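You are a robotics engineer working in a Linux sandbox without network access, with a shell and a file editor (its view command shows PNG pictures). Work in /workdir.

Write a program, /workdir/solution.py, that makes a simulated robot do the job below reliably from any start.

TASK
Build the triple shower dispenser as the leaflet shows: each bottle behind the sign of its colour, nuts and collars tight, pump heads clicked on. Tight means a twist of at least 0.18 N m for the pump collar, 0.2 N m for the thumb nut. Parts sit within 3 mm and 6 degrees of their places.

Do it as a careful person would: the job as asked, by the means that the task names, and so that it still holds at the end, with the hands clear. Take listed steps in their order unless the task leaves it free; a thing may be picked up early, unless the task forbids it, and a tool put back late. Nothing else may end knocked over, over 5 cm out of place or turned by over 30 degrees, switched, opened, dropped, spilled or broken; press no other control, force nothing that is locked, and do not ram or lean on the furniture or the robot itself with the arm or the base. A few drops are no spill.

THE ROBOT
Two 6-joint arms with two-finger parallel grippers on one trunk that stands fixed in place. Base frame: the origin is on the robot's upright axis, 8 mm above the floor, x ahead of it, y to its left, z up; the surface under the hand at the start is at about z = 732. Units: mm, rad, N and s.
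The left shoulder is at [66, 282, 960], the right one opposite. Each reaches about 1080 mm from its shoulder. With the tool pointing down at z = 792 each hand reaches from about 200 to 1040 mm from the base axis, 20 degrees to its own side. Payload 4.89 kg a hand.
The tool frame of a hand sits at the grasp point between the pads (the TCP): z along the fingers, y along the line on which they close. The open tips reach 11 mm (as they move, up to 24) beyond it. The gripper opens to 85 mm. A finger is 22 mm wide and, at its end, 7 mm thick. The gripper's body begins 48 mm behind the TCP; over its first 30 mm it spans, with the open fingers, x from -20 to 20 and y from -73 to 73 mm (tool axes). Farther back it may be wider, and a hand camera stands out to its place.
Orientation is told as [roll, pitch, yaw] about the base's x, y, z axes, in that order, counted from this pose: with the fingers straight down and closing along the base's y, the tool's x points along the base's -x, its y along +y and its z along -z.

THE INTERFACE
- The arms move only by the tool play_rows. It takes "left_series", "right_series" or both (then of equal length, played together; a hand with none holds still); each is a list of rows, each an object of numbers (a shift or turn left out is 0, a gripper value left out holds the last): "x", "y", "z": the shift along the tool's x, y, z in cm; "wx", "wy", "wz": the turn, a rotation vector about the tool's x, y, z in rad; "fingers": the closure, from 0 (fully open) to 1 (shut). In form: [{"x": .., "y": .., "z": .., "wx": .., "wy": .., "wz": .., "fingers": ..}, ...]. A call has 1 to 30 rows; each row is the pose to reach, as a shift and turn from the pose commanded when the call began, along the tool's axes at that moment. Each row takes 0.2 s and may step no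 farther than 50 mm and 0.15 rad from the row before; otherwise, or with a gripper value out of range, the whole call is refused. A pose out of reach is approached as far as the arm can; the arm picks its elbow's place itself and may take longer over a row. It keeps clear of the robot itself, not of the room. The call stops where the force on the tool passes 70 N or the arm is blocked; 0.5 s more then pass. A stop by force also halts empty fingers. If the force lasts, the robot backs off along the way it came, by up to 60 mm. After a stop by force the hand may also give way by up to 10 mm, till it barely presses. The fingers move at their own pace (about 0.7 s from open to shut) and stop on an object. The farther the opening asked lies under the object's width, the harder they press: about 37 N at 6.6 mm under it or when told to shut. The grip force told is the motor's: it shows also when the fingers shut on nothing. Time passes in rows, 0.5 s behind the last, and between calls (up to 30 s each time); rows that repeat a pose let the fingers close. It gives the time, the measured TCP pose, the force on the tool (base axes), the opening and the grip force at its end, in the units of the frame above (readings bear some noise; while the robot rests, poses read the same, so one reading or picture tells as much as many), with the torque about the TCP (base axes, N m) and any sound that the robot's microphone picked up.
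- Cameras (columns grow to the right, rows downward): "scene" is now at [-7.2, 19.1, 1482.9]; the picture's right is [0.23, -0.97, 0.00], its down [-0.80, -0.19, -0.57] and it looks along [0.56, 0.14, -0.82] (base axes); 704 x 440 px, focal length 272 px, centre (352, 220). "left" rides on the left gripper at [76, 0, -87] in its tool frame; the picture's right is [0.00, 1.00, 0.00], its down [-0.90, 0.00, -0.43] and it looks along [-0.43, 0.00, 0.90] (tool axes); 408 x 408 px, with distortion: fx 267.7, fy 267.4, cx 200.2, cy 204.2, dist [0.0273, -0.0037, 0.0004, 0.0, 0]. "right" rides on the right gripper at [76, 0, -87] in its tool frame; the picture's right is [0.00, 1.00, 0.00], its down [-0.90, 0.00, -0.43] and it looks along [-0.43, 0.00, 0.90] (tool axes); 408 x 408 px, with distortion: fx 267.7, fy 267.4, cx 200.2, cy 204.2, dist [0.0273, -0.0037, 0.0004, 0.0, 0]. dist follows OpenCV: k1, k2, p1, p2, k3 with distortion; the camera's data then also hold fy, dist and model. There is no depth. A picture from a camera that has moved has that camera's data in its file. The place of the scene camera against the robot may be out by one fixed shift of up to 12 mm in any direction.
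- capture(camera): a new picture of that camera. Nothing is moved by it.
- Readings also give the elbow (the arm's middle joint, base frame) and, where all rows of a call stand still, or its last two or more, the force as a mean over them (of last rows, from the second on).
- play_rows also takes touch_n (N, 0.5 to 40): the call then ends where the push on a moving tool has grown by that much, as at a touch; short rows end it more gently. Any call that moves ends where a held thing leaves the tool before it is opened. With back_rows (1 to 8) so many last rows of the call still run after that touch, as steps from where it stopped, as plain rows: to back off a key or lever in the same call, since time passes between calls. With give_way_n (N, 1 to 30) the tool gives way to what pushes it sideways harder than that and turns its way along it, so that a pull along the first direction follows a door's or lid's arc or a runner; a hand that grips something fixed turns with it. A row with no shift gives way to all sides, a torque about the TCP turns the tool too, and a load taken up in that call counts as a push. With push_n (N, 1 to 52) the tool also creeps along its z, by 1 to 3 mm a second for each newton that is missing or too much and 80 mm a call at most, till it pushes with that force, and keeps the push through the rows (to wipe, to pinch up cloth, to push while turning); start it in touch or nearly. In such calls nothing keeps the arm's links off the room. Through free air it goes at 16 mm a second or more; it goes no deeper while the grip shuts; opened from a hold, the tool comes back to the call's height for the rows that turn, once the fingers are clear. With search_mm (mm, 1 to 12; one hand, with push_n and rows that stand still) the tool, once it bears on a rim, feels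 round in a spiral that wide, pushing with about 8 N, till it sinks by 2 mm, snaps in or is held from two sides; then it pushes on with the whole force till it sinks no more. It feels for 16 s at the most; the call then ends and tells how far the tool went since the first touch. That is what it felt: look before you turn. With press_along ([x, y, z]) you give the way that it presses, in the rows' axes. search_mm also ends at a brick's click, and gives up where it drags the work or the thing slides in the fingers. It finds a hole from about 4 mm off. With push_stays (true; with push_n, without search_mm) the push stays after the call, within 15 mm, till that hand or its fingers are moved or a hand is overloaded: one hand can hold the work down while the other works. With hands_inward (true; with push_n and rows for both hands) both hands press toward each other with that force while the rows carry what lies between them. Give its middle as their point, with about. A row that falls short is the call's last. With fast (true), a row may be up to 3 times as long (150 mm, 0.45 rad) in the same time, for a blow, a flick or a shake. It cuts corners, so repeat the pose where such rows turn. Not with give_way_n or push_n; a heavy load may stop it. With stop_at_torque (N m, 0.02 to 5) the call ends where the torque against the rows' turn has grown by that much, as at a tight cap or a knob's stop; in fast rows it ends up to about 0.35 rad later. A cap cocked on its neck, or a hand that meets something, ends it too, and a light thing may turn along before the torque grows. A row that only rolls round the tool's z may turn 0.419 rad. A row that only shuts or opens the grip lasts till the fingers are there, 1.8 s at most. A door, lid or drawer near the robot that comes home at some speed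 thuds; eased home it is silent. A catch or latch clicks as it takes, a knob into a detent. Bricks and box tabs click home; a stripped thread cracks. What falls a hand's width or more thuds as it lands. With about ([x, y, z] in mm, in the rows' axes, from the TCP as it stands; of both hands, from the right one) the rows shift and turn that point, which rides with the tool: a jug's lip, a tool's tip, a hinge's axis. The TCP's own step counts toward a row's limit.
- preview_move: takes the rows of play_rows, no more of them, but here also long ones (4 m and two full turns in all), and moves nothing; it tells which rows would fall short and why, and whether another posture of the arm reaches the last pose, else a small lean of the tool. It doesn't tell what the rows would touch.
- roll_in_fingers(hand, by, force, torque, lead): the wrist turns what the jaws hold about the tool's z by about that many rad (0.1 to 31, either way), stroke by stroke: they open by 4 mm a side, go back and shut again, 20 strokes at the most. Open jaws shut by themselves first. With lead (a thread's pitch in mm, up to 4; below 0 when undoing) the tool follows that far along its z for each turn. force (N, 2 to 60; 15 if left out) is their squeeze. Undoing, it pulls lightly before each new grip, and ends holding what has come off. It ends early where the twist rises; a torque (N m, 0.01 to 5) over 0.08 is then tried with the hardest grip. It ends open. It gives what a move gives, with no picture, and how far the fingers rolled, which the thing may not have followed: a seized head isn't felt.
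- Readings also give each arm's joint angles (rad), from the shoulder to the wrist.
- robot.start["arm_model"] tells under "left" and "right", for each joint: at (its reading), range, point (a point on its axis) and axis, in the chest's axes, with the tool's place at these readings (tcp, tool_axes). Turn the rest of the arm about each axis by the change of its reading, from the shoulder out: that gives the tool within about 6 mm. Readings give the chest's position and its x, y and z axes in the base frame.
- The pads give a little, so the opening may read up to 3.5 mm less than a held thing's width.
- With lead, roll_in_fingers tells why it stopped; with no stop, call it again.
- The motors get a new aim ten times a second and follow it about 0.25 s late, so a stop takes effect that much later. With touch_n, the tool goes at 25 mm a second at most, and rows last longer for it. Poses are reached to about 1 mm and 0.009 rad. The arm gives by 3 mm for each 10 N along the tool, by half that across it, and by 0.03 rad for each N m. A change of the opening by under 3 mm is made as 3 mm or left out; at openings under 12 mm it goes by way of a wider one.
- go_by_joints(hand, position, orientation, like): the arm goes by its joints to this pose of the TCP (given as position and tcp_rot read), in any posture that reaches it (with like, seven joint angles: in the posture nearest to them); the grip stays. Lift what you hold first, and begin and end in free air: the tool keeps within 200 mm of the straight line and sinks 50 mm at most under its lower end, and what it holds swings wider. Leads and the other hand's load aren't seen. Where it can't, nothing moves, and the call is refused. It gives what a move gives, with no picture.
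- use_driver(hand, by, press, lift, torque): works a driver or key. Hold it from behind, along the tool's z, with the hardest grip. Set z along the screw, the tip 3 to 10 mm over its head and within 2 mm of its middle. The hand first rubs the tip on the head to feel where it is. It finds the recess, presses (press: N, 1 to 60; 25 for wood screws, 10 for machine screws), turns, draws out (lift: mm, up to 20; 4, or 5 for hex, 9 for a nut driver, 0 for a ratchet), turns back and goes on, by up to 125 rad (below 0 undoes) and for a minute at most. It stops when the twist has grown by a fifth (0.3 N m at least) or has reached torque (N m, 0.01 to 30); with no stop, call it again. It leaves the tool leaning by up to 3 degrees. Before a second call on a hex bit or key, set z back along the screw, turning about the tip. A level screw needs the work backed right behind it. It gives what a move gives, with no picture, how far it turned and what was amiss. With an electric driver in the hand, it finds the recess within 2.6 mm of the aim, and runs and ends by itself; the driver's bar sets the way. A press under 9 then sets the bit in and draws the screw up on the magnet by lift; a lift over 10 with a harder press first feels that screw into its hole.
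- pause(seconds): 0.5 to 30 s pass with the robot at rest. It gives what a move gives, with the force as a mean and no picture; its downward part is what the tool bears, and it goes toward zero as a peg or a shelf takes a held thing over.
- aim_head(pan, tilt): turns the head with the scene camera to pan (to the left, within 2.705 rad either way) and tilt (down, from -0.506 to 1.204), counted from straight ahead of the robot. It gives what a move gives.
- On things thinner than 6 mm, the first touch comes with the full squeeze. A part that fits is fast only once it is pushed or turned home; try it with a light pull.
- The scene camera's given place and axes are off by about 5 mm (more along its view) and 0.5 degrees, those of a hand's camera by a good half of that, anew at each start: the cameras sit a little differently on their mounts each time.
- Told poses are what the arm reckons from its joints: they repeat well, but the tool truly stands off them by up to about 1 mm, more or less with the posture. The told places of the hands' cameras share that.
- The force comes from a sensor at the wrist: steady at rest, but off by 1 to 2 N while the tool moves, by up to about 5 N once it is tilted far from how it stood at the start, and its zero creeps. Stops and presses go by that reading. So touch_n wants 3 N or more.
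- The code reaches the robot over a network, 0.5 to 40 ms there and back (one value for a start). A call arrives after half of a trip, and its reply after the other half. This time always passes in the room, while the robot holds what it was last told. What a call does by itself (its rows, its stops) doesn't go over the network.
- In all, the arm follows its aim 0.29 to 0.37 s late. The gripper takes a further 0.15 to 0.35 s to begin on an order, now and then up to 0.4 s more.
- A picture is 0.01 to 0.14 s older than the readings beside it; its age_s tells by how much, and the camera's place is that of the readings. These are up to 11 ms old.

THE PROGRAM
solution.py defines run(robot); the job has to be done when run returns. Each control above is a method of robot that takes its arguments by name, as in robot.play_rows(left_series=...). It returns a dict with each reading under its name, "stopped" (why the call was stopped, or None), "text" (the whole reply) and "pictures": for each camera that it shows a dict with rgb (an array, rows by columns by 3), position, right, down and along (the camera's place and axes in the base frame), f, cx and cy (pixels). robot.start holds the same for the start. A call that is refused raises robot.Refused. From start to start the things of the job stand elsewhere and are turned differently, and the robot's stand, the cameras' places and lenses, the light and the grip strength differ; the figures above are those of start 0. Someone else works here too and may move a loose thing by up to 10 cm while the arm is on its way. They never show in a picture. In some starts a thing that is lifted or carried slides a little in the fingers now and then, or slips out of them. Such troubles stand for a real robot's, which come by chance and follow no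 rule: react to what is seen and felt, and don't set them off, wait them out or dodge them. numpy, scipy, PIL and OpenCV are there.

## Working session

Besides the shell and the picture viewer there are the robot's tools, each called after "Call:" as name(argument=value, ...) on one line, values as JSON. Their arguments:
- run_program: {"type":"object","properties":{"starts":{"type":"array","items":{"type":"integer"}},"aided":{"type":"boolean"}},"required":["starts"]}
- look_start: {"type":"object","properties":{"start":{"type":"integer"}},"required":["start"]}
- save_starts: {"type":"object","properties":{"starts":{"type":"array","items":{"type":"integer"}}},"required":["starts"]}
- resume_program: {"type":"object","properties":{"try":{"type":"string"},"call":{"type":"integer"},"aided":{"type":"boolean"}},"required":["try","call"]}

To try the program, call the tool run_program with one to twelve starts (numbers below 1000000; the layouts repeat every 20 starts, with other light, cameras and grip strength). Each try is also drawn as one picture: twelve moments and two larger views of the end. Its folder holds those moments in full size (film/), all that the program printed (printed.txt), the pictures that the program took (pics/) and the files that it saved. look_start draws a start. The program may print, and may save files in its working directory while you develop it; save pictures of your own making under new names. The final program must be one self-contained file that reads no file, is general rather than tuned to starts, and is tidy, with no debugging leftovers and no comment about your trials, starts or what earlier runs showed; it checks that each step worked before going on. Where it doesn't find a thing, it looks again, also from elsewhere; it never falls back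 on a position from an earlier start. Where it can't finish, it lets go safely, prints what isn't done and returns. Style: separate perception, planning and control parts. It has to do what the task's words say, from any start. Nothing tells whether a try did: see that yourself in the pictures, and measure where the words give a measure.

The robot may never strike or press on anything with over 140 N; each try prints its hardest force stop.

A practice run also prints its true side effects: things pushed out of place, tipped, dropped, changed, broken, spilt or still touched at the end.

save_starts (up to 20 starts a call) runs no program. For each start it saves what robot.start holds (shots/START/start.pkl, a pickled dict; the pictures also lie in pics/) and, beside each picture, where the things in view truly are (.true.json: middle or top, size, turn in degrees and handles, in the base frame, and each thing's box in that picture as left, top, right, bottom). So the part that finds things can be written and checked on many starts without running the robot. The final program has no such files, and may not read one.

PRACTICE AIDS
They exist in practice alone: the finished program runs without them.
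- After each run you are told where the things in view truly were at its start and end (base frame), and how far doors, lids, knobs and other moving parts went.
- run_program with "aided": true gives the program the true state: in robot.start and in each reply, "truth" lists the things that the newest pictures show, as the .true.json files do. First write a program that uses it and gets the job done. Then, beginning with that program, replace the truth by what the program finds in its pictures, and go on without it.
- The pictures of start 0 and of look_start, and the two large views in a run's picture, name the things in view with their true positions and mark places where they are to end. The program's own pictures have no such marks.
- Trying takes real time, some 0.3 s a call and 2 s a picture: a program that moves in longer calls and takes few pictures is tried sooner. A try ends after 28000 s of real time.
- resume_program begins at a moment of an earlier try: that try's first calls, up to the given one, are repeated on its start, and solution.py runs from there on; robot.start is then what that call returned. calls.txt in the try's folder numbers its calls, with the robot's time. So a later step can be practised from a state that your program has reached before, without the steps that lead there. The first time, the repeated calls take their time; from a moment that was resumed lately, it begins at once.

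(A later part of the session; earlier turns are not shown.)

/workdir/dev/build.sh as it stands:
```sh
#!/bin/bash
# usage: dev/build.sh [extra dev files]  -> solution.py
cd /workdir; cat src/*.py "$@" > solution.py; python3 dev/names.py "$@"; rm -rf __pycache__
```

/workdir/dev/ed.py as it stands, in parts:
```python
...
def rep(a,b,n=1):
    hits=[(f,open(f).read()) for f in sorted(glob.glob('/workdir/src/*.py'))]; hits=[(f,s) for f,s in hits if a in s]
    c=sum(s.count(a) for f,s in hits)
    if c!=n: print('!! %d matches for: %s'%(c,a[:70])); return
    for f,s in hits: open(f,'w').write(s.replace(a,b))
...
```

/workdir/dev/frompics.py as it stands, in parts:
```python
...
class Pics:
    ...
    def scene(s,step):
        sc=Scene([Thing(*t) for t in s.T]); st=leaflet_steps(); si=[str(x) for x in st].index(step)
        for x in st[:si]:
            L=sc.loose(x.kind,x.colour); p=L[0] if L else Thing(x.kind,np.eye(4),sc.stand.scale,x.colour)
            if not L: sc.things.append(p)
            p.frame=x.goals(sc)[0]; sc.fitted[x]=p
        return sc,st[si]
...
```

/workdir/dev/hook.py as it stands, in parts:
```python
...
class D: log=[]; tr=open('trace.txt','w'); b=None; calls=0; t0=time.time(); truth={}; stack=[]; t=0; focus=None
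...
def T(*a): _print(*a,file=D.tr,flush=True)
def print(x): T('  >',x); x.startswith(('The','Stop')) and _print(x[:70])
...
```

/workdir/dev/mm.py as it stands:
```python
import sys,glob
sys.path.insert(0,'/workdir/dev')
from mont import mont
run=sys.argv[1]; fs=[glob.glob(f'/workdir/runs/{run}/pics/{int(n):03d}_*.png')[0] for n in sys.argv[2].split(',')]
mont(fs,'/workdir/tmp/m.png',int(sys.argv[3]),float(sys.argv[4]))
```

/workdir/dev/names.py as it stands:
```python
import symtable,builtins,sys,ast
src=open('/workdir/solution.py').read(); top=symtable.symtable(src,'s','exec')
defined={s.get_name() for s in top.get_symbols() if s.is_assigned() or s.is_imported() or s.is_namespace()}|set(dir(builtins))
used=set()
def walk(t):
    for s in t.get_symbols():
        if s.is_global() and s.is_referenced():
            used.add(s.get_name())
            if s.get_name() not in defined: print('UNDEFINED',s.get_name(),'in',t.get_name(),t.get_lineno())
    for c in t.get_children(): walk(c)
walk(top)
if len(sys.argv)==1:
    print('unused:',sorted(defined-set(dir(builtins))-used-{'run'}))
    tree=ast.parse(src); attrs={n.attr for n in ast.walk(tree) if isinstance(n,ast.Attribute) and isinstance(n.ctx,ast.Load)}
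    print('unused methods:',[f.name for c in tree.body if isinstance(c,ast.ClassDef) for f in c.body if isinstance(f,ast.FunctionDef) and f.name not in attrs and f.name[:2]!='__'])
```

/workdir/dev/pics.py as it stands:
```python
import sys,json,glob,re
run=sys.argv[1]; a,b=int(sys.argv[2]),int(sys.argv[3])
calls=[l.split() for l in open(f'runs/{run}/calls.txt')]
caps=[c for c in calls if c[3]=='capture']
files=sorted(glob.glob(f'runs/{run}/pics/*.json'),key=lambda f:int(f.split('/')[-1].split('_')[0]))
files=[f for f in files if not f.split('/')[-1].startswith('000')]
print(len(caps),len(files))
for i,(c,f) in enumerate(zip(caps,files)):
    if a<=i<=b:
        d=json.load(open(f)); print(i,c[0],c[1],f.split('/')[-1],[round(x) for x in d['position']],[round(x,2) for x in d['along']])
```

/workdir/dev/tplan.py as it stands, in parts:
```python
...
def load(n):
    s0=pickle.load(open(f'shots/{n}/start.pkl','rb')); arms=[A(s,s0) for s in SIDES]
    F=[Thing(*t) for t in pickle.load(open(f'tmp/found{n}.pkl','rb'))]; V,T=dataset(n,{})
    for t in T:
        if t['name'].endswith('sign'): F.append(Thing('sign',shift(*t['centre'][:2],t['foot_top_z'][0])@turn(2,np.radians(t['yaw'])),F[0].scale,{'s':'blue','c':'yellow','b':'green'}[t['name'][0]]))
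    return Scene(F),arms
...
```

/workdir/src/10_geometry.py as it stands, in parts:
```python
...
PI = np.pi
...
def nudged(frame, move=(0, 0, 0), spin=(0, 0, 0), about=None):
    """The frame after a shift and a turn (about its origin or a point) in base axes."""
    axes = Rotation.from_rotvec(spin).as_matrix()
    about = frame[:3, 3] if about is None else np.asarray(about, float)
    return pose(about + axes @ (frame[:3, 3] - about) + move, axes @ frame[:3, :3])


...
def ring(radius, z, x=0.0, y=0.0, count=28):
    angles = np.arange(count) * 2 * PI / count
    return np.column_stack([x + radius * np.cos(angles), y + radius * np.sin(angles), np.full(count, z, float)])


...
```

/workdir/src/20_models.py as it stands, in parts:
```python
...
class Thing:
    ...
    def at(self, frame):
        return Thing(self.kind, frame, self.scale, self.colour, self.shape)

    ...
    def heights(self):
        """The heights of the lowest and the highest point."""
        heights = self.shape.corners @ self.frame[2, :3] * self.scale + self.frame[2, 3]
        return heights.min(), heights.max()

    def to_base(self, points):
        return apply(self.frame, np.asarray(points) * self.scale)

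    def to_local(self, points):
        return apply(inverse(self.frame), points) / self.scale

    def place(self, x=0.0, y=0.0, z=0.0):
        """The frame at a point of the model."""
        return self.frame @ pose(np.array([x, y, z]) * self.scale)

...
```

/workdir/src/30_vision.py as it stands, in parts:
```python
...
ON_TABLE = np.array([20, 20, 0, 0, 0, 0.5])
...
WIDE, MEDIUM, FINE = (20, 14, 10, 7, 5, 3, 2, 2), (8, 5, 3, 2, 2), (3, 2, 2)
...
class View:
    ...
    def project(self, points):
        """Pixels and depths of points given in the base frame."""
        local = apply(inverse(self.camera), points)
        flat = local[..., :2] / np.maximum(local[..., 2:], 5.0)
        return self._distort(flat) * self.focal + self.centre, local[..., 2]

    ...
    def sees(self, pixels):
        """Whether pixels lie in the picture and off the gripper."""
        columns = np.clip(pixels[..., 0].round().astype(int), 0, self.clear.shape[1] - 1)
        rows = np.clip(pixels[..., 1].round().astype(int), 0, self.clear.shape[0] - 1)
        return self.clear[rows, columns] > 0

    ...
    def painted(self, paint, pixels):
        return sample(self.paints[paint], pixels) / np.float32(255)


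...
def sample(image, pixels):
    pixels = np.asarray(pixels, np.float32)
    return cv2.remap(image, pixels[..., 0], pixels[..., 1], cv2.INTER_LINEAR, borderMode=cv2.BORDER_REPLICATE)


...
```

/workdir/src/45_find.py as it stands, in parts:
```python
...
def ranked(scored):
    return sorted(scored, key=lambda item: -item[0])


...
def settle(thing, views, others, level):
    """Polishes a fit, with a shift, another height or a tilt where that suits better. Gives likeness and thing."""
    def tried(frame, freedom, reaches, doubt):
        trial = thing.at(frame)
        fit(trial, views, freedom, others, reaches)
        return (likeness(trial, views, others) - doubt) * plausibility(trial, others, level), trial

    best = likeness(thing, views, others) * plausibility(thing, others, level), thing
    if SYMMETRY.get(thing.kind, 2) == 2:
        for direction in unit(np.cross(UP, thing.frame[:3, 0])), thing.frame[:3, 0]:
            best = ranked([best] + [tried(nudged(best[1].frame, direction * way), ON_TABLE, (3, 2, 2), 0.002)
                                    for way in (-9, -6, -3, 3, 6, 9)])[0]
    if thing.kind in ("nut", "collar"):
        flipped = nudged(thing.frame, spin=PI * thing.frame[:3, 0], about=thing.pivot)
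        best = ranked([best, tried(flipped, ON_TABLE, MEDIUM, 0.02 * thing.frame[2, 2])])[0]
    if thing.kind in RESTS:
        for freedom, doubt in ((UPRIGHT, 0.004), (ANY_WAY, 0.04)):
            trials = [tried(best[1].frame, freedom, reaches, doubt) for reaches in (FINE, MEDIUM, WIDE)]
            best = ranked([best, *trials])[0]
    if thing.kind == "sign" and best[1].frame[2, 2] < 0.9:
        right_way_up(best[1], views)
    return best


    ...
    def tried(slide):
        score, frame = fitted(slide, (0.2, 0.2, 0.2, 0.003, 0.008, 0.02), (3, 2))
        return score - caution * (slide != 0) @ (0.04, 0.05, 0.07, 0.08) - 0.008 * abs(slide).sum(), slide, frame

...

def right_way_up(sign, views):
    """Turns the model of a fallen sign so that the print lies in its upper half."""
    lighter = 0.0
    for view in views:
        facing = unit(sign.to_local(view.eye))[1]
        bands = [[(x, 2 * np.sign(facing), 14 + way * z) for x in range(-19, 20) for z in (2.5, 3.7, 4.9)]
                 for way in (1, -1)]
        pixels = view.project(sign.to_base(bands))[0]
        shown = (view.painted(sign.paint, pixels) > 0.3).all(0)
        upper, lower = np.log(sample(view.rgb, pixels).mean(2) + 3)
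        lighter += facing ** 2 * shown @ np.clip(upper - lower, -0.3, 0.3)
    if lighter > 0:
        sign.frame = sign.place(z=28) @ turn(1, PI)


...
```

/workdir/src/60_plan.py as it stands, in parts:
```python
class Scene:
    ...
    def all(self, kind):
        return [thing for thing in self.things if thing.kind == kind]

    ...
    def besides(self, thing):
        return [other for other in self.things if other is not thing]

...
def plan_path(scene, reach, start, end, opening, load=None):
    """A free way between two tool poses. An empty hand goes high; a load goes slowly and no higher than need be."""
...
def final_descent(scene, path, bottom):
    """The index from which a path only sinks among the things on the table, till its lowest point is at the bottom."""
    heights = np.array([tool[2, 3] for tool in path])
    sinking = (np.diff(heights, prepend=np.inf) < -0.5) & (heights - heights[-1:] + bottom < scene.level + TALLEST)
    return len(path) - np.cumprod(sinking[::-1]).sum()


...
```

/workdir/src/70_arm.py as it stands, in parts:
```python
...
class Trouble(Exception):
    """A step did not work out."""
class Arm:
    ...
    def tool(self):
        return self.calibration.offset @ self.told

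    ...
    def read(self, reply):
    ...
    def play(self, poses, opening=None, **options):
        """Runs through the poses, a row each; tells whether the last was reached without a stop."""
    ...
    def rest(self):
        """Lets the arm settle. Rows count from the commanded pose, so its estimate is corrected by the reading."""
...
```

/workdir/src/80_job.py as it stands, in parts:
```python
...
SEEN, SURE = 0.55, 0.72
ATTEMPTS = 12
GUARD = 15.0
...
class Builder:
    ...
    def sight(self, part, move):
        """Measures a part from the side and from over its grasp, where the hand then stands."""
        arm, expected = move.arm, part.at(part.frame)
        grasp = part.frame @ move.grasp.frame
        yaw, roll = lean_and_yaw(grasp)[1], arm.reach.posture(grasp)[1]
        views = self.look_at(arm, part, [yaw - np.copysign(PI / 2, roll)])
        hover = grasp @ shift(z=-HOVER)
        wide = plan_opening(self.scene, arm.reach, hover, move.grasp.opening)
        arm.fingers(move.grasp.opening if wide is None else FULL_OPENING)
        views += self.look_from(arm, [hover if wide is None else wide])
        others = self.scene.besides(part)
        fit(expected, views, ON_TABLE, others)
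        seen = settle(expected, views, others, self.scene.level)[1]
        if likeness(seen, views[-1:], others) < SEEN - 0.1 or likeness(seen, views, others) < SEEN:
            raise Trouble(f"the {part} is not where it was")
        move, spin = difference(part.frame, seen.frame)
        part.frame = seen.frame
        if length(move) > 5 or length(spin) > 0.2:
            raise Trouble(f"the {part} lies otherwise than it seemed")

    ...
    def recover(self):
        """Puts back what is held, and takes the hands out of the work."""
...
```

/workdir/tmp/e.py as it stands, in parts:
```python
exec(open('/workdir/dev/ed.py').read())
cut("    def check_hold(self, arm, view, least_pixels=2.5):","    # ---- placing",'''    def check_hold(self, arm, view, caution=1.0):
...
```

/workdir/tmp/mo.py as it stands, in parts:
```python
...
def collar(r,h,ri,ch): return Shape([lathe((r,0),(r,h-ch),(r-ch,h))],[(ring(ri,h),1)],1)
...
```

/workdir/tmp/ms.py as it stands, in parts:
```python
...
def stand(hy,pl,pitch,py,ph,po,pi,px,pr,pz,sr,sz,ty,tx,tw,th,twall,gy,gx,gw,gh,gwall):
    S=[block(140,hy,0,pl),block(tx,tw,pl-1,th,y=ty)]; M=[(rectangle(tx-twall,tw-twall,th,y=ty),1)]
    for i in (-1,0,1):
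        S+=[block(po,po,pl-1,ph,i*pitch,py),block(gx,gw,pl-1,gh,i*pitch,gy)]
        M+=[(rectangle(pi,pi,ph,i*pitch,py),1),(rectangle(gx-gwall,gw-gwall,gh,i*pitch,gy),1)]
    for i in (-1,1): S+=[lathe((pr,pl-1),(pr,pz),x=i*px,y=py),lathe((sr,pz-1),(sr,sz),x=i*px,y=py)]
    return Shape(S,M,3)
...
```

```bash
cd /workdir && cat dev/ed.py && python3 - <<'E'
exec(open('/workdir/dev/ed.py').read())
rep('''    if thing.kind in ("nut", "collar"):
        flipped = nudged(thing.frame, spin=PI * thing.frame[:3, 0], about=thing.pivot)
        best = ranked([best, tried(flipped, ON_TABLE, MEDIUM, 0.02 * thing.frame[2, 2])])[0]
''','''    if thing.kind in ("nut", "collar"):
        best = ranked([best, tried(turned_over(thing), ON_TABLE, MEDIUM, 0.02 * thing.frame[2, 2])])[0]
''')
rep('''        right_way_up(best[1], views)
    return best
''','''        orient_sign(best[1], views)
    if thing.kind == "collar" and abs(best[1].frame[2, 2]) > 0.9:
        orient_collar(best[1], views)
    return best
''')
rep('''def right_way_up(sign, views):''','''def turned_over(thing):
    return nudged(thing.frame, spin=PI * thing.frame[:3, 0], about=thing.pivot)


def orient_collar(collar, views):
    """Turns the model of a standing collar over if need be: its wide bore shows much darker than the rim round it."""
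    upright, darker = collar.frame[2, 2] > 0, 0.0
    rings = collar.to_base([ring(radius, collar.shape.corners[:, 2].max() * upright) for radius in (10.4, 14.2)])
    for view in views:
        pixels = view.project(rings)[0]
        bore, rim = np.log(sample(view.rgb, pixels).mean(2) + 3)
        if view.sees(pixels).all() and view.painted(collar.paint, pixels).mean() > 0.6:
            darker += np.clip(np.percentile(rim, 25) - np.median(bore) - 0.13, -0.15, 0.15)
    if darker * collar.frame[2, 2] > 0:
        collar.frame = turned_over(collar)


def orient_sign(sign, views):''')
rep('ATTEMPTS = 12','ATTEMPTS = 18')
E
python3 tmp/t403.py | cut -c1-150 | grep -v "^   "; cat dev/drops.py dev/hook.py
```

```text
import glob
def rep(a,b,n=1):
    hits=[(f,open(f).read()) for f in sorted(glob.glob('/workdir/src/*.py'))]; hits=[(f,s) for f,s in hits if a in s]
    c=sum(s.count(a) for f,s in hits)
    if c!=n: print('!! %d matches for: %s'%(c,a[:70])); return
    for f,s in hits: open(f,'w').write(s.replace(a,b))
def cut(a,z,b):
    "replace from a up to (not including) z; z=None: to the file's end"
    hits=[(f,open(f).read()) for f in sorted(glob.glob('/workdir/src/*.py'))]; hits=[(f,s) for f,s in hits if a in s]
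    if sum(s.count(a) for f,s in hits)!=1: print('!! matches for:',a[:70]); return
    f,s=hits[0]; i=s.index(a); j=len(s) if z is None else s.index(z,i+len(a)); open(f,'w').write(s[:i]+b+s[j:])
[('stand', array([552.,  89., 741.])), ('leaflet', array([748.,  98., 741.])), ('rack', array([ 664., -197.,  741.])), ('holder', array([387., 383., 7
910 False [(np.float64(0.73), '[688.8 -69.7 748.8] up -1.000')]
910 True [(np.float64(0.73), '[688.9 -69.7 748.7] up -1.000')]
941 False [(np.float64(0.68), '[689.5 -69.7 749. ] up -1.000')]
941 True [(np.float64(0.61), '[689.5 -69.5 748.9] up -0.993')]
999 False [(np.float64(0.74), '[689.4 -69.7 749. ] up -1.000')]
999 True [(np.float64(0.63), '[689.5 -69.8 748.7] up -0.999')]
1029 False [(np.float64(0.68), '[689.3 -69.9 749. ] up -1.000')]
1029 True [(np.float64(0.58), '[689.6 -69.8 747.9] up -0.997')]
1088 False [(np.float64(0.75), '[689.5 -69.6 749. ] up -1.000')]
1088 True [(np.float64(0.71), '[689.6 -69.6 748.3] up -1.000'), (np.float64(0.7), '[611.8  42.  784.5] up -0.079')]
sight 921 [689.2 -69.5 749. ] up -1.000 0.78 [np.float64(0.76), np.float64(0.76)] -> 0.79 [689.2 -69.5 749. ] up -1.000
sight 921 [689.2 -69.5 749. ] up -1.000 0.78 [np.float64(0.76), np.float64(0.76)] -> 0.81 [689.2 -69.5 749. ] up -1.000
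sight 981 [689.1 -69.8 749. ] up 1.000 0.77 [np.float64(0.7), np.float64(0.77)] -> 0.81 [689.3 -69.8 748.2] up -1.000
sight 981 [689.  -69.8 749. ] up -1.000 0.8 [np.float64(0.72), np.float64(0.81)] -> 0.81 [689.3 -69.8 748.2] up -1.000
sight 1011 [689.8 -69.6 749. ] up 1.000 0.76 [np.float64(0.7), np.float64(0.76)] -> 0.83 [689.5 -69.8 748.2] up -1.000
sight 1011 [689.8 -69.5 749. ] up -1.000 0.8 [np.float64(0.74), np.float64(0.81)] -> 0.83 [689.5 -69.8 748.2] up -1.000
sight 1070 [688.9 -69.7 749. ] up 1.000 0.76 [np.float64(0.71), np.float64(0.76)] -> 0.82 [689.1 -69.5 748.2] up -1.000
sight 1070 [688.8 -69.7 749. ] up -1.000 0.8 [np.float64(0.72), np.float64(0.81)] -> 0.82 [689.1 -69.5 748.2] up -1.000

# ---- forced drops (dev)
KEYS=[661, 554, 546, 597, 550, 595, 525, 667, 538, 568, 537, 527, 585, 635, 558, 598, 530, 662, 593, 532]; FORCED=range(13,19)
_travel=Builder.travel; _do2=Builder.do; _init=Builder.__init__
def init(s,robot):
    _init(s,robot); k=robot.start['left_position'][0]; s.forced=any(abs(KEYS[n]-k)<.7 for n in FORCED) if FORCED else True; s.rng=np.random.default_rng(int(robot.start['pictures']['left']['rgb'].sum()))
def travel(s,arm,tool):
    if arm.load and s.drop:
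        s.drop=False; path=plan_path(s.scene,arm.reach,arm.aim,tool,arm.opening,arm.load); f=s.rng.uniform(0,.6); arm.play(path[:max(1,int(f*len(path)))]); T('    FORCED DROP %.2f'%f,arm.load.pivot-[0,0,s.scene.level],'stand',s.scene.stand.to_local(arm.load.pivot))
        arm.fingers(arm.opening+12); raise Trouble('forced drop')
    _travel(s,arm,tool)
def do(s,step,*a):
    s.drop=s.forced and (step.place[0]==0 or s.rng.random()<.6)
    if step.host and step.host not in s.scene.fitted: return
    if step.kind=='head' and not any(k.kind=='insert' and k.place[0]==step.place[0] for k in s.scene.fitted): return
    try: _do2(s,step,*a)
    except Trouble:
        if not s.forced: raise
Builder.__init__,Builder.travel,Builder.do=init,travel,do
ATTEMPTS=7


# ---------------- dev hooks
import pickle,time,traceback,sys
np.set_printoptions(suppress=True,precision=1,linewidth=200)
class D: log=[]; tr=open('trace.txt','w'); b=None; calls=0; t0=time.time(); truth={}; stack=[]; t=0; focus=None
_print=print
def T(*a): _print(*a,file=D.tr,flush=True)
def print(x): T('  >',x); x.startswith(('The','Stop')) and _print(x[:70])
def dd(a,b):
    m,s=difference(a,b); return '%s %s'%(m,np.degrees(s))
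def snap(): return [(t.kind,t.frame.copy(),t.scale,t.colour) for t in ([D.focus] if D.focus else [])+[t for t in (D.b.scene.things if D.b and D.b.scene else []) if t is not D.focus]]
def wrap_(cls,name,before=None,after=None):
    if not hasattr(cls,name): return
    f=getattr(cls,name)
    def g(*a,**k):
        c=before(*a,**k) if before else None
        if cls is Builder: D.stack.append(name)
        try: r=f(*a,**k)
        except Exception as e:
            if not getattr(e,'told',0): e.told=1; T('  !! %s in %s [view %d call %d]'%(str(e)[:200],name,len(D.log),D.calls),'' if isinstance(e,Trouble) else traceback.format_exc())
            raise
        finally:
            if cls is Builder: D.stack.pop()
        if after: after(c,r,*a,**k)
        return r
    setattr(cls,name,g)
def _read(c,r,s,reply):
    D.calls+=1; D.t=reply['t']; s.reply=reply; s.heard=str(reply.get('heard',''))
    if s.heard or (s.stopped and "row's line" not in s.stopped): T('    ~ t%.1f'%D.t,s.stopped[:120],'| heard',s.heard,'open',s.opening,s.told[:3,3],s.force)
wrap_(Arm,'read',after=_read)
def _look(c,v,s):
    D.calls+=1; d=dict(v.__dict__); d['rgb']=cv2.imencode('.jpg',v.rgb.astype(np.uint8),[1,96,cv2.IMWRITE_JPEG_SAMPLING_FACTOR,0x111111])[1]; d['clear']=d['picture']=None
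    d['calibration']=s.side; d['tag']=([x for x in D.stack if x not in('travel',)] or ['?'])[-1]; d['truth']=D.truth; d['call']=D.calls; D.log.append((d,snap()))
wrap_(Arm,'look',after=_look)
wrap_(Arm,'roll',lambda s,*a,**k:s.tool,lambda c,r,s,*a,**k:T('    roll',a[0],s.reply.get('fingers rolled'),s.reply.get('strokes'),dd(c,s.tool)))
wrap_(Arm,'push_down',lambda s,*a,**k:s.tool,lambda c,r,s,*a,**k:T('    push',(a[0],),'twist' if a[1:] and a[1] else '',k,dd(c,s.tool),s.force))
def _do(s,step,*a): D.b=s; T('==',step,'view',len(D.log),'call',D.calls,'t %.0f real %.0f'%(D.t,time.time()-D.t0))
wrap_(Builder,'do',_do)
for n in 'explore find sight insert screw press travel recover set_down withdraw pull_stand locate_stand lift inspect'.split(): wrap_(Builder,n)
def _pick(s,part,m):
    D.focus=part; T('  pick',m.arm.side,'at',part.position-[0,0,s.scene.level],'up %.0f'%np.degrees(np.arccos(part.frame[2,2].clip(-1,1))),'cost',m.grasp.cost,'tilt %.0f'%np.degrees(np.arccos(-m.grasp.frame[2,2].clip(-1,1))),'lift',m.lift,'' if m.final else 'RELAY')
wrap_(Builder,'plan',after=lambda c,r,s,part,step:_pick(s,part,r))
wrap_(Builder,'grip',after=lambda c,r,s,arm,part,g:T('    held %.1f/%.1f t%.1f'%(arm.opening,g.width,D.t)))
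def _sight(s,part,*a): return part.frame,len(D.log)
def _sighted(c,r,s,part,*a): T('    sight',dd(c[0],part.frame),'like',*['%.2f'%x for x in D.like[-2:]])
wrap_(Builder,'sight',_sight,_sighted)
_lk=likeness; D.like=[]
def likeness(*a): r=_lk(*a); D.like=D.like[-3:]+[r]; return r
_ft=fit
def fit(t,*a,**k): D.f0=t.frame; D.q=_ft(t,*a,**k); D.f1=t.frame; D.ft=t; return D.q
_se=search
def search(w,*a,**k):
    r=_se(w,*a,**k)
    if D.b and D.b.scene: T('    search',w,[('%.2f'%q,t.position-[0,0,D.b.scene.level],int(np.degrees(np.arccos(t.frame[2,2].clip(-1,1))))) for q,t in r[:1]])
    return r
_st=settle
def settle(t,*a):
    r=_st(t,*a)
    if D.stack[-1:]==['inspect']: T('== inspect',t,'%.2f'%r[0],dd(t.frame,r[1].frame))
    return r
def tru(t,R=np.eye(3)):
    c=[u for u in D.truth if t.kind in u['name']]
    if not c: return ''
    u=min(c,key=lambda u:length(u['centre']-t.pivot)); return 'true %s'%(np.r_[(u['centre']-t.pivot)[:2],u['foot_top_z'][0]-t.heights[0]]@R)
def _hold(c,r,s,arm,*a):
    m=arm.hold@inverse(c)
    if arm.hold is not c: T('    hold SLID',a[1:],m[:3,3],np.degrees(difference(np.eye(4),m)[1]),'view',len(D.log)-1)
wrap_(Builder,'check_hold',lambda s,arm,*a:arm.hold,_hold)
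wrap_(Builder,'track_stand',lambda s,*a:s.scene.stand.frame,lambda c,r,s,*a:T('    stand %.2f'%D.q,dd(c,s.scene.stand.frame)))
wrap_(Builder,'lower',after=lambda c,r,s,arm,goal,*a:T('    lower',dd(goal,arm.load.frame),arm.force))
_ver=Builder.verify
def verify(s,arm,step,part):
    try: return _ver(s,arm,step,part)
    finally: T('    verify %.2f'%D.like[-1],dd(step.goal_near(s.scene,part.frame),part.frame))
Builder.verify=verify; wrap_(Builder,'verify')
wrap_(Builder,'twist_off',lambda s,arm:arm.tool,lambda c,r,s,arm:T('    twist_off',dd(c,arm.tool),arm.force))
_sc=share_carried
def share_carried(*a): r=_sc(*a); T('    share %.2f'%r); return r
def judge(robot):
    b=D.b; st=b.scene.stand; arm=min(b.arms,key=lambda a:length(a.reach.base-st.position)); TT=[]
    for yaw in (-0.9,0.6):
        b.go(arm,plan_view(b.scene,arm.reach,st.to_base([0,0,90]),330,yaw,0.6)); D.focus=None; arm.look()
        for t in robot.capture(camera=arm.side).get('truth',[]):
            if not any(u['name']==t['name'] and length(np.subtract(u['centre'],t['centre']))<5 for u in TT): TT.append(t)
    b.park(arm); pickle.dump(TT,open('truth.pkl','wb'))
_run=run
def run(robot):
    cap=robot.capture
    class R:
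        def __getattr__(s,n): return getattr(robot,n)
        def capture(s,**k): r=cap(**k); D.truth=r.get('truth',[]); return r
    try:
        _run(R())
        if 'truth' in robot.start: judge(robot)
    except Exception: T(traceback.format_exc()); _print(traceback.format_exc()[-600:])
    T('END t %.0f real %.0f calls %d'%(D.t,time.time()-D.t0,D.calls))
    pickle.dump((D.log,{a.side:vars(a.calibration) for a in D.b.arms} if D.b else None),open('log.pkl','wb'))
def _sec(s,step): D.b=s; T('== secure',step,'view',len(D.log),'call',D.calls,'t %.0f'%D.t)
wrap_(Builder,'secure',_sec); D.tq=[]
wrap_(Arm,'play',after=lambda c,r,s,p,*a,**k:D.stack[-1:]==['retighten'] and len(p)==1 and not a and D.tq.append('%.0f'%(100*s.torque[2])))
wrap_(Builder,'retighten',lambda *a:D.tq.clear(),lambda c,r,s,step:T('    retighten',r,*D.tq))
```

```bash
cd /workdir && cat > dev/drops.py <<'E'

# ---- forced drops (dev)
_travel=Builder.travel; _do2=Builder.do; _init=Builder.__init__; _screw=Builder.screw; _ver2=Builder.verify
def init(s,robot):
    _init(s,robot); s.drop=False; s.rng=np.random.default_rng(int(robot.start['pictures']['left']['rgb'].sum()))
def travel(s,arm,tool):
    if arm.load and s.drop:
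        s.drop=False; path=plan_path(s.scene,arm.reach,arm.aim,tool,arm.opening,arm.load)
        if path:
            path=path[:final_descent(s.scene,path,arm.load.at(tool@arm.hold).heights[0])]; f=s.rng.uniform(0,.8); k=int(f*max(len(path)-3,0)); arm.play(path[:k])
            part,arm.load=arm.load,None; arm.play(path[k:k+4] or [arm.aim],arm.opening+12); arm.rest(); part.frame=arm.tool@arm.hold
            T('    FORCED DROP %.2f'%f,part.pivot-[0,0,s.scene.level],'stand',s.scene.stand.to_local(part.pivot)); raise Trouble('DROP')
    _travel(s,arm,tool)
def do(s,step,*a):
    s.drop=s.rng.random()<(.6 if step.kind in ('nut','collar','head','insert','bar') else .3)
    if step.host and step.host not in s.scene.fitted: return
    if step.kind=='head' and not any(k.kind=='insert' and k.place[0]==step.place[0] for k in s.scene.fitted): return
    try: _do2(s,step,*a)
    except Trouble:
        print(f'FAILED {step}')
        if step.kind in ('bar','bottle'): raise
        try: s.recover()
        except Trouble: pass
        if D.focus in s.scene.things: s.scene.things=s.scene.besides(D.focus)+[D.focus]
Builder.screw=lambda s,arm,step,part: None if step.kind=='nut' else _screw(s,arm,step,part)
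Builder.verify=lambda s,arm,step,part: None if step.kind=='nut' else _ver2(s,arm,step,part)
Builder.secure=Builder.inspect=judge=lambda *a:None
Builder.__init__,Builder.travel,Builder.do=init,travel,do
ATTEMPTS=9
E
dev/build.sh dev/hook.py dev/drops.py
```

```text
(no output)
```

Call:
run_program(starts=[503,507,508,511,513,518,519], aided=true)

```text
start 503: the program ran to its end; ended at 1364 s after 733 calls; force stops 0; side effects: none; picture: runs/065_start503/film.png
truly, at the start (base frame, mm): dispenser stand middle [552.0, 89.0, 799.0], turned -79.0 degrees; drip tray middle [487.0, 350.0, 750.0], turned -86.0 degrees; square bottle middle [615.0, 410.0, 796.0], turned 109.0 degrees; shampoo sign middle [361.0, 325.0, 760.0], turned -114.0 degrees; pump insert middle [663.0, -145.0, 812.0], turned -88.0 degrees; square bottle middle [668.0, 505.0, 796.0], turned -95.0 degrees; conditioner sign middle [413.0, 442.0, 760.0], turned -114.0 degrees; pump insert middle [665.0, -196.0, 812.0], turned -88.0 degrees; square bottle middle [599.0, 320.0, 796.0], turned -73.0 degrees; body wash sign middle [387.0, 384.0, 760.0], turned -114.0 degrees; pump insert middle [666.0, -248.0, 812.0], turned -88.0 degrees; locking bar middle [351.0, 140.0, 757.0], turned -82.0 degrees; pump collar middle [585.0, -149.0, 749.0], turned 78.0 degrees; pump head middle [420.0, -131.0, 762.0], turned -91.0 degrees; pump collar middle [565.0, -220.0, 749.0], turned -83.0 degrees; pump head middle [419.0, -188.0, 762.0], turned -91.0 degrees
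truly, at the end (base frame, mm): dispenser stand middle [552.0, 89.0, 799.0], turned -79.0 degrees; drip tray middle [529.0, 84.0, 760.0], turned 101.0 degrees; square bottle middle [572.0, 156.0, 806.0], turned 101.0 degrees; shampoo sign middle [483.0, 138.0, 763.0], turned 101.0 degrees; pump insert middle [663.0, -145.0, 812.0], turned -88.0 degrees; square bottle middle [584.0, 95.0, 806.0], turned -169.0 degrees; conditioner sign middle [495.0, 77.0, 763.0], turned -79.0 degrees; pump insert middle [665.0, -196.0, 812.0], turned -88.0 degrees; square bottle middle [596.0, 35.0, 806.0], turned -79.0 degrees; body wash sign middle [507.0, 17.0, 763.0], turned -79.0 degrees; pump insert middle [666.0, -248.0, 812.0], turned -88.0 degrees; locking bar middle [502.0, 113.0, 776.0], turned -79.0 degrees; pump collar middle [585.0, -149.0, 749.0], turned 78.0 degrees; pump head middle [420.0, -131.0, 762.0], turned -91.0 degrees; pump collar middle [565.0, -220.0, 749.0], turned -83.0 degrees; pump head middle [419.0, -188.0, 762.0], turned -91.0 degrees
Stopped: the bar could not be put in place. Not done: bar, left nut, r

start 507: the program ran to its end; ended at 2702 s after 1518 calls; force stops 0; side effects: none; picture: runs/065_start507/film.png
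truly, at the start (base frame, mm): dispenser stand middle [584.0, 215.0, 808.0], turned -169.0 degrees; drip tray middle [445.0, 467.0, 759.0], turned -69.0 degrees; square bottle middle [585.0, 444.0, 806.0], turned -97.0 degrees; shampoo sign middle [342.0, 378.0, 768.0], turned -97.0 degrees; pump insert middle [696.0, 21.0, 822.0], turned -101.0 degrees; square bottle middle [573.0, 534.0, 806.0], turned -100.0 degrees; conditioner sign middle [358.0, 507.0, 768.0], turned -97.0 degrees; pump insert middle [686.0, -31.0, 822.0], turned -101.0 degrees; square bottle middle [675.0, 359.0, 806.0], turned -86.0 degrees; body wash sign middle [350.0, 442.0, 768.0], turned -97.0 degrees; pump insert middle [676.0, -82.0, 822.0], turned -101.0 degrees; locking bar middle [372.0, 179.0, 766.0], turned -100.0 degrees; pump collar middle [591.0, -30.0, 758.0], turned -49.0 degrees; pump head middle [440.0, -5.0, 770.0], turned -76.0 degrees; pump collar middle [587.0, -136.0, 758.0], turned 75.0 degrees; pump head middle [440.0, -58.0, 770.0], turned -23.0 degrees
truly, at the end (base frame, mm): dispenser stand middle [585.0, 215.0, 808.0], turned -169.0 degrees; drip tray middle [581.0, 239.0, 768.0], turned -169.0 degrees; square bottle middle [653.0, 196.0, 815.0], turned -79.0 degrees; shampoo sign middle [635.0, 285.0, 772.0], turned -169.0 degrees; pump insert middle [653.0, 196.0, 840.0], turned -146.0 degrees; square bottle middle [592.0, 184.0, 815.0], turned -79.0 degrees; conditioner sign middle [573.0, 273.0, 772.0], turned -168.0 degrees; pump insert middle [591.0, 184.0, 840.0], turned -78.0 degrees; square bottle middle [530.0, 170.0, 815.0], turned -168.0 degrees; body wash sign middle [512.0, 260.0, 772.0], turned -169.0 degrees; pump insert middle [529.0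, 171.0, 840.0], turned 99.0 degrees; locking bar middle [591.0, 183.0, 850.0], turned -169.0 degrees; pump collar middle [530.0, 170.0, 868.0], turned 119.0 degrees; pump head middle [526.0, 190.0, 904.0], turned -169.0 degrees; pump collar middle [592.0, 184.0, 868.0], turned -43.0 degrees; pump head middle [649.0, 215.0, 904.0], turned -168.0 degrees
The dispenser is built.

start 508: the program ran to its end; ended at 5708 s after 2946 calls; force stops 0; side effects: none; picture: runs/065_start508/film.png
truly, at the start (base frame, mm): dispenser stand middle [785.0, 66.0, 795.0], turned 95.0 degrees; drip tray middle [736.0, 368.0, 746.0], turned -86.0 degrees; square bottle middle [931.0, 264.0, 792.0], turned -71.0 degrees; shampoo sign middle [601.0, 264.0, 755.0], turned -95.0 degrees; pump insert middle [811.0, -232.0, 808.0], turned -81.0 degrees; square bottle middle [890.0, 448.0, 792.0], turned -77.0 degrees; conditioner sign middle [613.0, 391.0, 755.0], turned -95.0 degrees; pump insert middle [818.0, -283.0, 808.0], turned -81.0 degrees; square bottle middle [798.0, 274.0, 792.0], turned -93.0 degrees; body wash sign middle [607.0, 327.0, 755.0], turned -95.0 degrees; pump insert middle [826.0, -334.0, 808.0], turned -81.0 degrees; locking bar middle [563.0, 71.0, 752.0], turned -94.0 degrees; pump collar middle [659.0, -116.0, 744.0], turned 146.0 degrees; pump head middle [652.0, -192.0, 757.0], turned -92.0 degrees; pump collar middle [768.0, -153.0, 744.0], turned 88.0 degrees; pump head middle [637.0, -242.0, 757.0], turned -124.0 degrees
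truly, at the end (base frame, mm): dispenser stand middle [785.0, 66.0, 795.0], turned 95.0 degrees; drip tray middle [809.0, 68.0, 755.0], turned -84.0 degrees; square bottle middle [759.0, 2.0, 801.0], turned -175.0 degrees; square bottle middle [753.0, 63.0, 801.0], turned -85.0 degrees; square bottle middle [747.0, 124.0, 801.0], turned -174.0 degrees; pump insert middle [747.0, 124.0, 825.0], turned 165.0 degrees; locking bar middle [754.0, 63.0, 835.0], turned -85.0 degrees; pump collar middle [759.0, 2.0, 853.0], turned 123.0 degrees; pump head middle [708.0, 290.0, 747.0], turned -121.0 degrees; pump collar middle [753.0, 63.0, 853.0], turned -138.0 degrees; pump head middle [778.0, 4.0, 888.0], turned 95.0 degrees; pump collar middle [747.0, 124.0, 853.0], turned 79.0 degrees; pump head middle [773.0, 65.0, 888.0], turned 95.0 degrees; thumb nut middle [764.0, -51.0, 852.0], turned -98.0 degrees; thumb nut middle [742.0, 177.0, 852.0], turned 147.0 degrees; twine spool middle [619.0, -814.0, 781.0], turned -94.0 degrees
The dispenser is built.

start 511: the program ran to its end; ended at 1166 s after 613 calls; force stops 0; side effects: none; picture: runs/065_start511/film.png
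truly, at the start (base frame, mm): dispenser stand middle [682.0, 50.0, 808.0], turned -102.0 degrees; drip tray middle [802.0, 548.0, 755.0], turned 12.0 degrees; square bottle middle [600.0, 292.0, 805.0], turned -89.0 degrees; shampoo sign middle [461.0, 304.0, 765.0], turned -112.0 degrees; pump insert middle [663.0, -193.0, 823.0], turned -96.0 degrees; square bottle middle [718.0, 383.0, 805.0], turned -59.0 degrees; conditioner sign middle [514.0, 433.0, 765.0], turned -112.0 degrees; pump insert middle [657.0, -249.0, 823.0], turned -96.0 degrees; square bottle middle [740.0, 281.0, 805.0], turned -120.0 degrees; body wash sign middle [488.0, 368.0, 765.0], turned -112.0 degrees; pump insert middle [652.0, -305.0, 823.0], turned -96.0 degrees; locking bar middle [432.0, 67.0, 761.0], turned -91.0 degrees; pump collar middle [592.0, -141.0, 754.0], turned 80.0 degrees; pump head middle [518.0, -67.0, 766.0], turned 166.0 degrees; pump collar middle [588.0, -198.0, 754.0], turned 81.0 degrees; pump head middle [492.0, -150.0, 766.0], turned -104.0 degrees
truly, at the end (base frame, mm): dispenser stand middle [682.0, 50.0, 808.0], turned -102.0 degrees; drip tray middle [657.0, 55.0, 765.0], turned -102.0 degrees; square bottle middle [732.0, 108.0, 816.0], turned -102.0 degrees; shampoo sign middle [635.0, 130.0, 769.0], turned -102.0 degrees; pump insert middle [663.0, -193.0, 823.0], turned -96.0 degrees; square bottle middle [717.0, 42.0, 816.0], turned -103.0 degrees; conditioner sign middle [621.0, 64.0, 769.0], turned -102.0 degrees; pump insert middle [657.0, -249.0, 823.0], turned -96.0 degrees; square bottle middle [703.0, -24.0, 816.0], turned 168.0 degrees; body wash sign middle [607.0, -3.0, 770.0], turned -102.0 degrees; pump insert middle [652.0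, -305.0, 823.0], turned -96.0 degrees; locking bar middle [644.0, 49.0, 783.0], turned -106.0 degrees; pump collar middle [592.0, -141.0, 754.0], turned 80.0 degrees; pump head middle [518.0, -67.0, 766.0], turned 166.0 degrees; pump collar middle [588.0, -198.0, 754.0], turned 81.0 degrees; pump head middle [492.0, -150.0, 766.0], turned -104.0 degrees
Stopped: the bar could not be put in place. Not done: bar, left nut, r

start 513: the program ran to its end; ended at 1850 s after 962 calls; force stops 0; side effects: none; picture: runs/065_start513/film.png
truly, at the start (base frame, mm): dispenser stand middle [542.0, 67.0, 800.0], turned -82.0 degrees; drip tray middle [496.0, 350.0, 745.0], turned -89.0 degrees; square bottle middle [617.0, 368.0, 797.0], turned -61.0 degrees; shampoo sign middle [421.0, 288.0, 755.0], turned -78.0 degrees; pump insert middle [641.0, -165.0, 815.0], turned -86.0 degrees; square bottle middle [683.0, 492.0, 797.0], turned -110.0 degrees; conditioner sign middle [391.0, 430.0, 755.0], turned -78.0 degrees; pump insert middle [644.0, -223.0, 815.0], turned -86.0 degrees; square bottle middle [594.0, 273.0, 797.0], turned -97.0 degrees; body wash sign middle [406.0, 359.0, 755.0], turned -78.0 degrees; pump insert middle [648.0, -281.0, 815.0], turned -86.0 degrees; locking bar middle [386.0, 66.0, 750.0], turned -91.0 degrees; pump collar middle [544.0, -128.0, 743.0], turned 77.0 degrees; pump head middle [455.0, -155.0, 758.0], turned -88.0 degrees; pump collar middle [556.0, -199.0, 743.0], turned 94.0 degrees; pump head middle [457.0, -214.0, 758.0], turned -88.0 degrees
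truly, at the end (base frame, mm): dispenser stand middle [542.0, 67.0, 800.0], turned -82.0 degrees; drip tray middle [515.0, 63.0, 755.0], turned 99.0 degrees; square bottle middle [568.0, 143.0, 808.0], turned -82.0 degrees; shampoo sign middle [466.0, 126.0, 760.0], turned -82.0 degrees; pump insert middle [641.0, -165.0, 815.0], turned -86.0 degrees; square bottle middle [578.0, 73.0, 808.0], turned -171.0 degrees; conditioner sign middle [477.0, 57.0, 760.0], turned -82.0 degrees; pump insert middle [644.0, -223.0, 815.0], turned -86.0 degrees; square bottle middle [588.0, 3.0, 808.0], turned -81.0 degrees; body wash sign middle [487.0, -12.0, 760.0], turned -81.0 degrees; pump insert middle [648.0, -281.0, 815.0], turned -86.0 degrees; locking bar middle [433.0, 68.0, 745.0], turned -87.0 degrees; pump collar middle [544.0, -128.0, 743.0], turned 77.0 degrees; pump head middle [455.0, -155.0, 758.0], turned -88.0 degrees; pump collar middle [556.0, -199.0, 743.0], turned 94.0 degrees; pump head middle [457.0, -214.0, 758.0], turned -88.0 degrees
Stopped: the bar could not be put in place. Not done: bar, left nut, r

start 518: the program ran to its end; ended at 5993 s after 2609 calls; force stops 0; side effects: none; picture: runs/065_start518/film.png
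truly, at the start (base frame, mm): dispenser stand middle [519.0, 82.0, 796.0], turned -121.0 degrees; drip tray middle [413.0, 407.0, 741.0], turned -91.0 degrees; square bottle middle [501.0, 389.0, 793.0], turned -65.0 degrees; shampoo sign middle [310.0, 253.0, 752.0], turned -89.0 degrees; pump insert middle [551.0, -149.0, 811.0], turned -86.0 degrees; square bottle middle [587.0, 476.0, 793.0], turned -74.0 degrees; conditioner sign middle [306.0, 397.0, 752.0], turned -89.0 degrees; pump insert middle [555.0, -207.0, 811.0], turned -86.0 degrees; square bottle middle [591.0, 320.0, 793.0], turned -108.0 degrees; body wash sign middle [308.0, 325.0, 752.0], turned -89.0 degrees; pump insert middle [559.0, -265.0, 811.0], turned -86.0 degrees; locking bar middle [304.0, 48.0, 746.0], turned -89.0 degrees; pump collar middle [468.0, -149.0, 740.0], turned 93.0 degrees; pump head middle [369.0, -194.0, 753.0], turned -87.0 degrees; pump collar middle [446.0, -212.0, 740.0], turned -87.0 degrees; pump head middle [372.0, -248.0, 753.0], turned -87.0 degrees
truly, at the end (base frame, mm): dispenser stand middle [519.0, 82.0, 796.0], turned -121.0 degrees; drip tray middle [495.0, 97.0, 752.0], turned -121.0 degrees; square bottle middle [586.0, 124.0, 804.0], turned -121.0 degrees; shampoo sign middle [499.0, 176.0, 756.0], turned -121.0 degrees; pump insert middle [657.0, 44.0, 740.0], turned -164.0 degrees; square bottle middle [550.0, 63.0, 804.0], turned -119.0 degrees; conditioner sign middle [463.0, 116.0, 756.0], turned 59.0 degrees; pump insert middle [515.0, 4.0, 831.0], turned 164.0 degrees; square bottle middle [515.0, 3.0, 804.0], turned -120.0 degrees; body wash sign middle [427.0, 56.0, 756.0], turned -121.0 degrees; pump insert middle [550.0, 63.0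, 831.0], turned 163.0 degrees; locking bar middle [550.0, 63.0, 842.0], turned 59.0 degrees; pump collar middle [515.0, 3.0, 862.0], turned 27.0 degrees; pump head middle [442.0, -290.0, 741.0], turned -159.0 degrees; pump collar middle [586.0, 124.0, 862.0], turned -139.0 degrees; pump head middle [496.0, 15.0, 902.0], turned -121.0 degrees
The dispenser is built.

start 519: the program ran to its end; ended at 5042 s after 2399 calls; force stops 0; side effects: none; picture: runs/065_start519/film.png
truly, at the start (base frame, mm): dispenser stand middle [559.0, 5.0, 799.0], turned 174.0 degrees; drip tray middle [618.0, 517.0, 748.0], turned 28.0 degrees; square bottle middle [490.0, 355.0, 796.0], turned -126.0 degrees; shampoo sign middle [363.0, 244.0, 757.0], turned -85.0 degrees; pump insert middle [598.0, -188.0, 813.0], turned -85.0 degrees; square bottle middle [654.0, 291.0, 796.0], turned -109.0 degrees; conditioner sign middle [351.0, 379.0, 757.0], turned -85.0 degrees; pump insert middle [603.0, -243.0, 813.0], turned -85.0 degrees; square bottle middle [603.0, 203.0, 796.0], turned -59.0 degrees; body wash sign middle [357.0, 312.0, 757.0], turned -85.0 degrees; pump insert middle [608.0, -297.0, 813.0], turned -85.0 degrees; locking bar middle [347.0, -16.0, 755.0], turned -95.0 degrees; pump collar middle [509.0, -160.0, 746.0], turned 117.0 degrees; pump head middle [425.0, -248.0, 760.0], turned 95.0 degrees; pump collar middle [516.0, -273.0, 746.0], turned 95.0 degrees; pump head middle [410.0, -314.0, 760.0], turned -80.0 degrees
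truly, at the end (base frame, mm): dispenser stand middle [557.0, 5.0, 799.0], turned 175.0 degrees; drip tray middle [560.0, 31.0, 757.0], turned -5.0 degrees; square bottle middle [620.0, -34.0, 806.0], turned 174.0 degrees; shampoo sign middle [628.0, 60.0, 761.0], turned 175.0 degrees; pump insert middle [489.0, -22.0, 832.0], turned -64.0 degrees; square bottle middle [554.0, -29.0, 806.0], turned 173.0 degrees; conditioner sign middle [404.0, 302.0, 752.0], turned -110.0 degrees; pump insert middle [619.0, -34.0, 832.0], turned -68.0 degrees; square bottle middle [489.0, -22.0, 806.0], turned -94.0 degrees; body wash sign middle [497.0, 73.0, 761.0], turned 175.0 degrees; pump insert middle [547.0, -252.0, 748.0], turned 90.0 degrees; locking bar middle [553.0, -29.0, 843.0], turned -5.0 degrees; pump collar middle [489.0, -22.0, 861.0], turned 17.0 degrees; pump head middle [425.0, -248.0, 760.0], turned 95.0 degrees; pump collar middle [554.0, -29.0, 861.0], turned -22.0 degrees; pump head middle [621.0, -14.0, 898.0], turned 174.0 degrees
The dispenser is built.
```

```bash
cd /workdir && dev/build.sh && cp -r src dev/src_v2 && for r in runs/065_*; do echo "## $r $(grep END $r/trace.txt)"; grep -E '^  > ' $r/trace.txt | cut -c5-90 | sed 's/the //g; s/ out of fingers//g; s/ than it seemed//g; s/ on way to [a-z ]*//g' | uniq -c | sed 's/  */ /g;s/^ 1 / /' | tr '\n' ';'; echo; done
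```

```text
unused: []
unused methods: []
## runs/065_start503 END t 1364 real 1606 calls 735
 blue sign: DROP; green bottle: DROP; bar: DROP; 8 bar: no grasp takes bar to its place; FAILED bar; Stopped: bar could not be put in place. Not done: bar, left nut, right nut, left i;
## runs/065_start507 END t 2702 real 2816 calls 1520
 green sign: DROP; yellow bottle: DROP; green bottle: DROP; bar: DROP; left nut: nut is not where it was; left nut: DROP; left insert: DROP; right insert: DROP; right collar: DROP; left head: DROP; middle head: head lies otherwise; middle head: DROP; The dispenser is built.;
## runs/065_start508 END t 5708 real 5996 calls 2948
 tray: tray slipped; tray: DROP; 2 blue sign: blue sign slipped; green sign: DROP; blue bottle: DROP; 2 blue bottle: blue bottle slipped; green bottle: DROP; bar: DROP; left nut: DROP; left nut: nut slipped; left insert: DROP; middle insert: DROP; right insert: insert is not where it was; right insert: DROP; middle collar: collar is not where it was; left head: DROP; middle head: head lies otherwise; right head: head lies otherwise; right head: DROP; FAILED right head; The dispenser is built.;
## runs/065_start511 END t 1166 real 1273 calls 615
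 green bottle: DROP; bar: DROP; 8 bar: no grasp takes bar to its place; FAILED bar; Stopped: bar could not be put in place. Not done: bar, left nut, right nut, left i;
## runs/065_start513 END t 1850 real 3777 calls 964
 tray: tray is not where it was; yellow sign: DROP; yellow bottle: DROP; bar: DROP; 5 bar: fingers met something; bar: no grasp takes bar to its place; 2 bar: fingers met something; FAILED bar; Stopped: bar could not be put in place. Not done: bar, left nut, right nut, left i;
## runs/065_start518 END t 5993 real 7606 calls 2611
 green sign: DROP; bar: DROP; right nut: DROP; left insert: DROP; 3 left insert: fingers did not close on insert; left insert: insert lies otherwise; 4 left insert: fingers did not close on insert; FAILED left insert; middle insert: DROP; middle insert: fingers did not close on insert; 2 middle insert: insert is not where it was; right insert: DROP; right collar: collar is not where it was; middle head: DROP; 8 middle head: there is no free way for right arm; FAILED middle head; right head: DROP; right head: fingers met something; right head: head slipped; The dispenser is built.;
## runs/065_start519 END t 5042 real 5900 calls 2401
 blue sign: DROP; blue sign: blue sign slipped; yellow sign: DROP; yellow sign: no grasp takes yellow sign to its place; yellow sign: yellow sign is not where it was; 6 yellow sign: no grasp takes yellow sign to its place; FAILED yellow sign; bar: DROP; right nut: DROP; middle insert: DROP; 2 middle insert: there is no free way for right arm; middle insert: there is no free way for left arm; 3 middle insert: there is no free way for right arm; 2 middle insert: no grasp takes insert to its place; FAILED middle insert; left collar: DROP; middle collar: collar lies otherwise; middle collar: fingers met something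; right collar: DROP; right head: DROP; The dispenser is built.;
```

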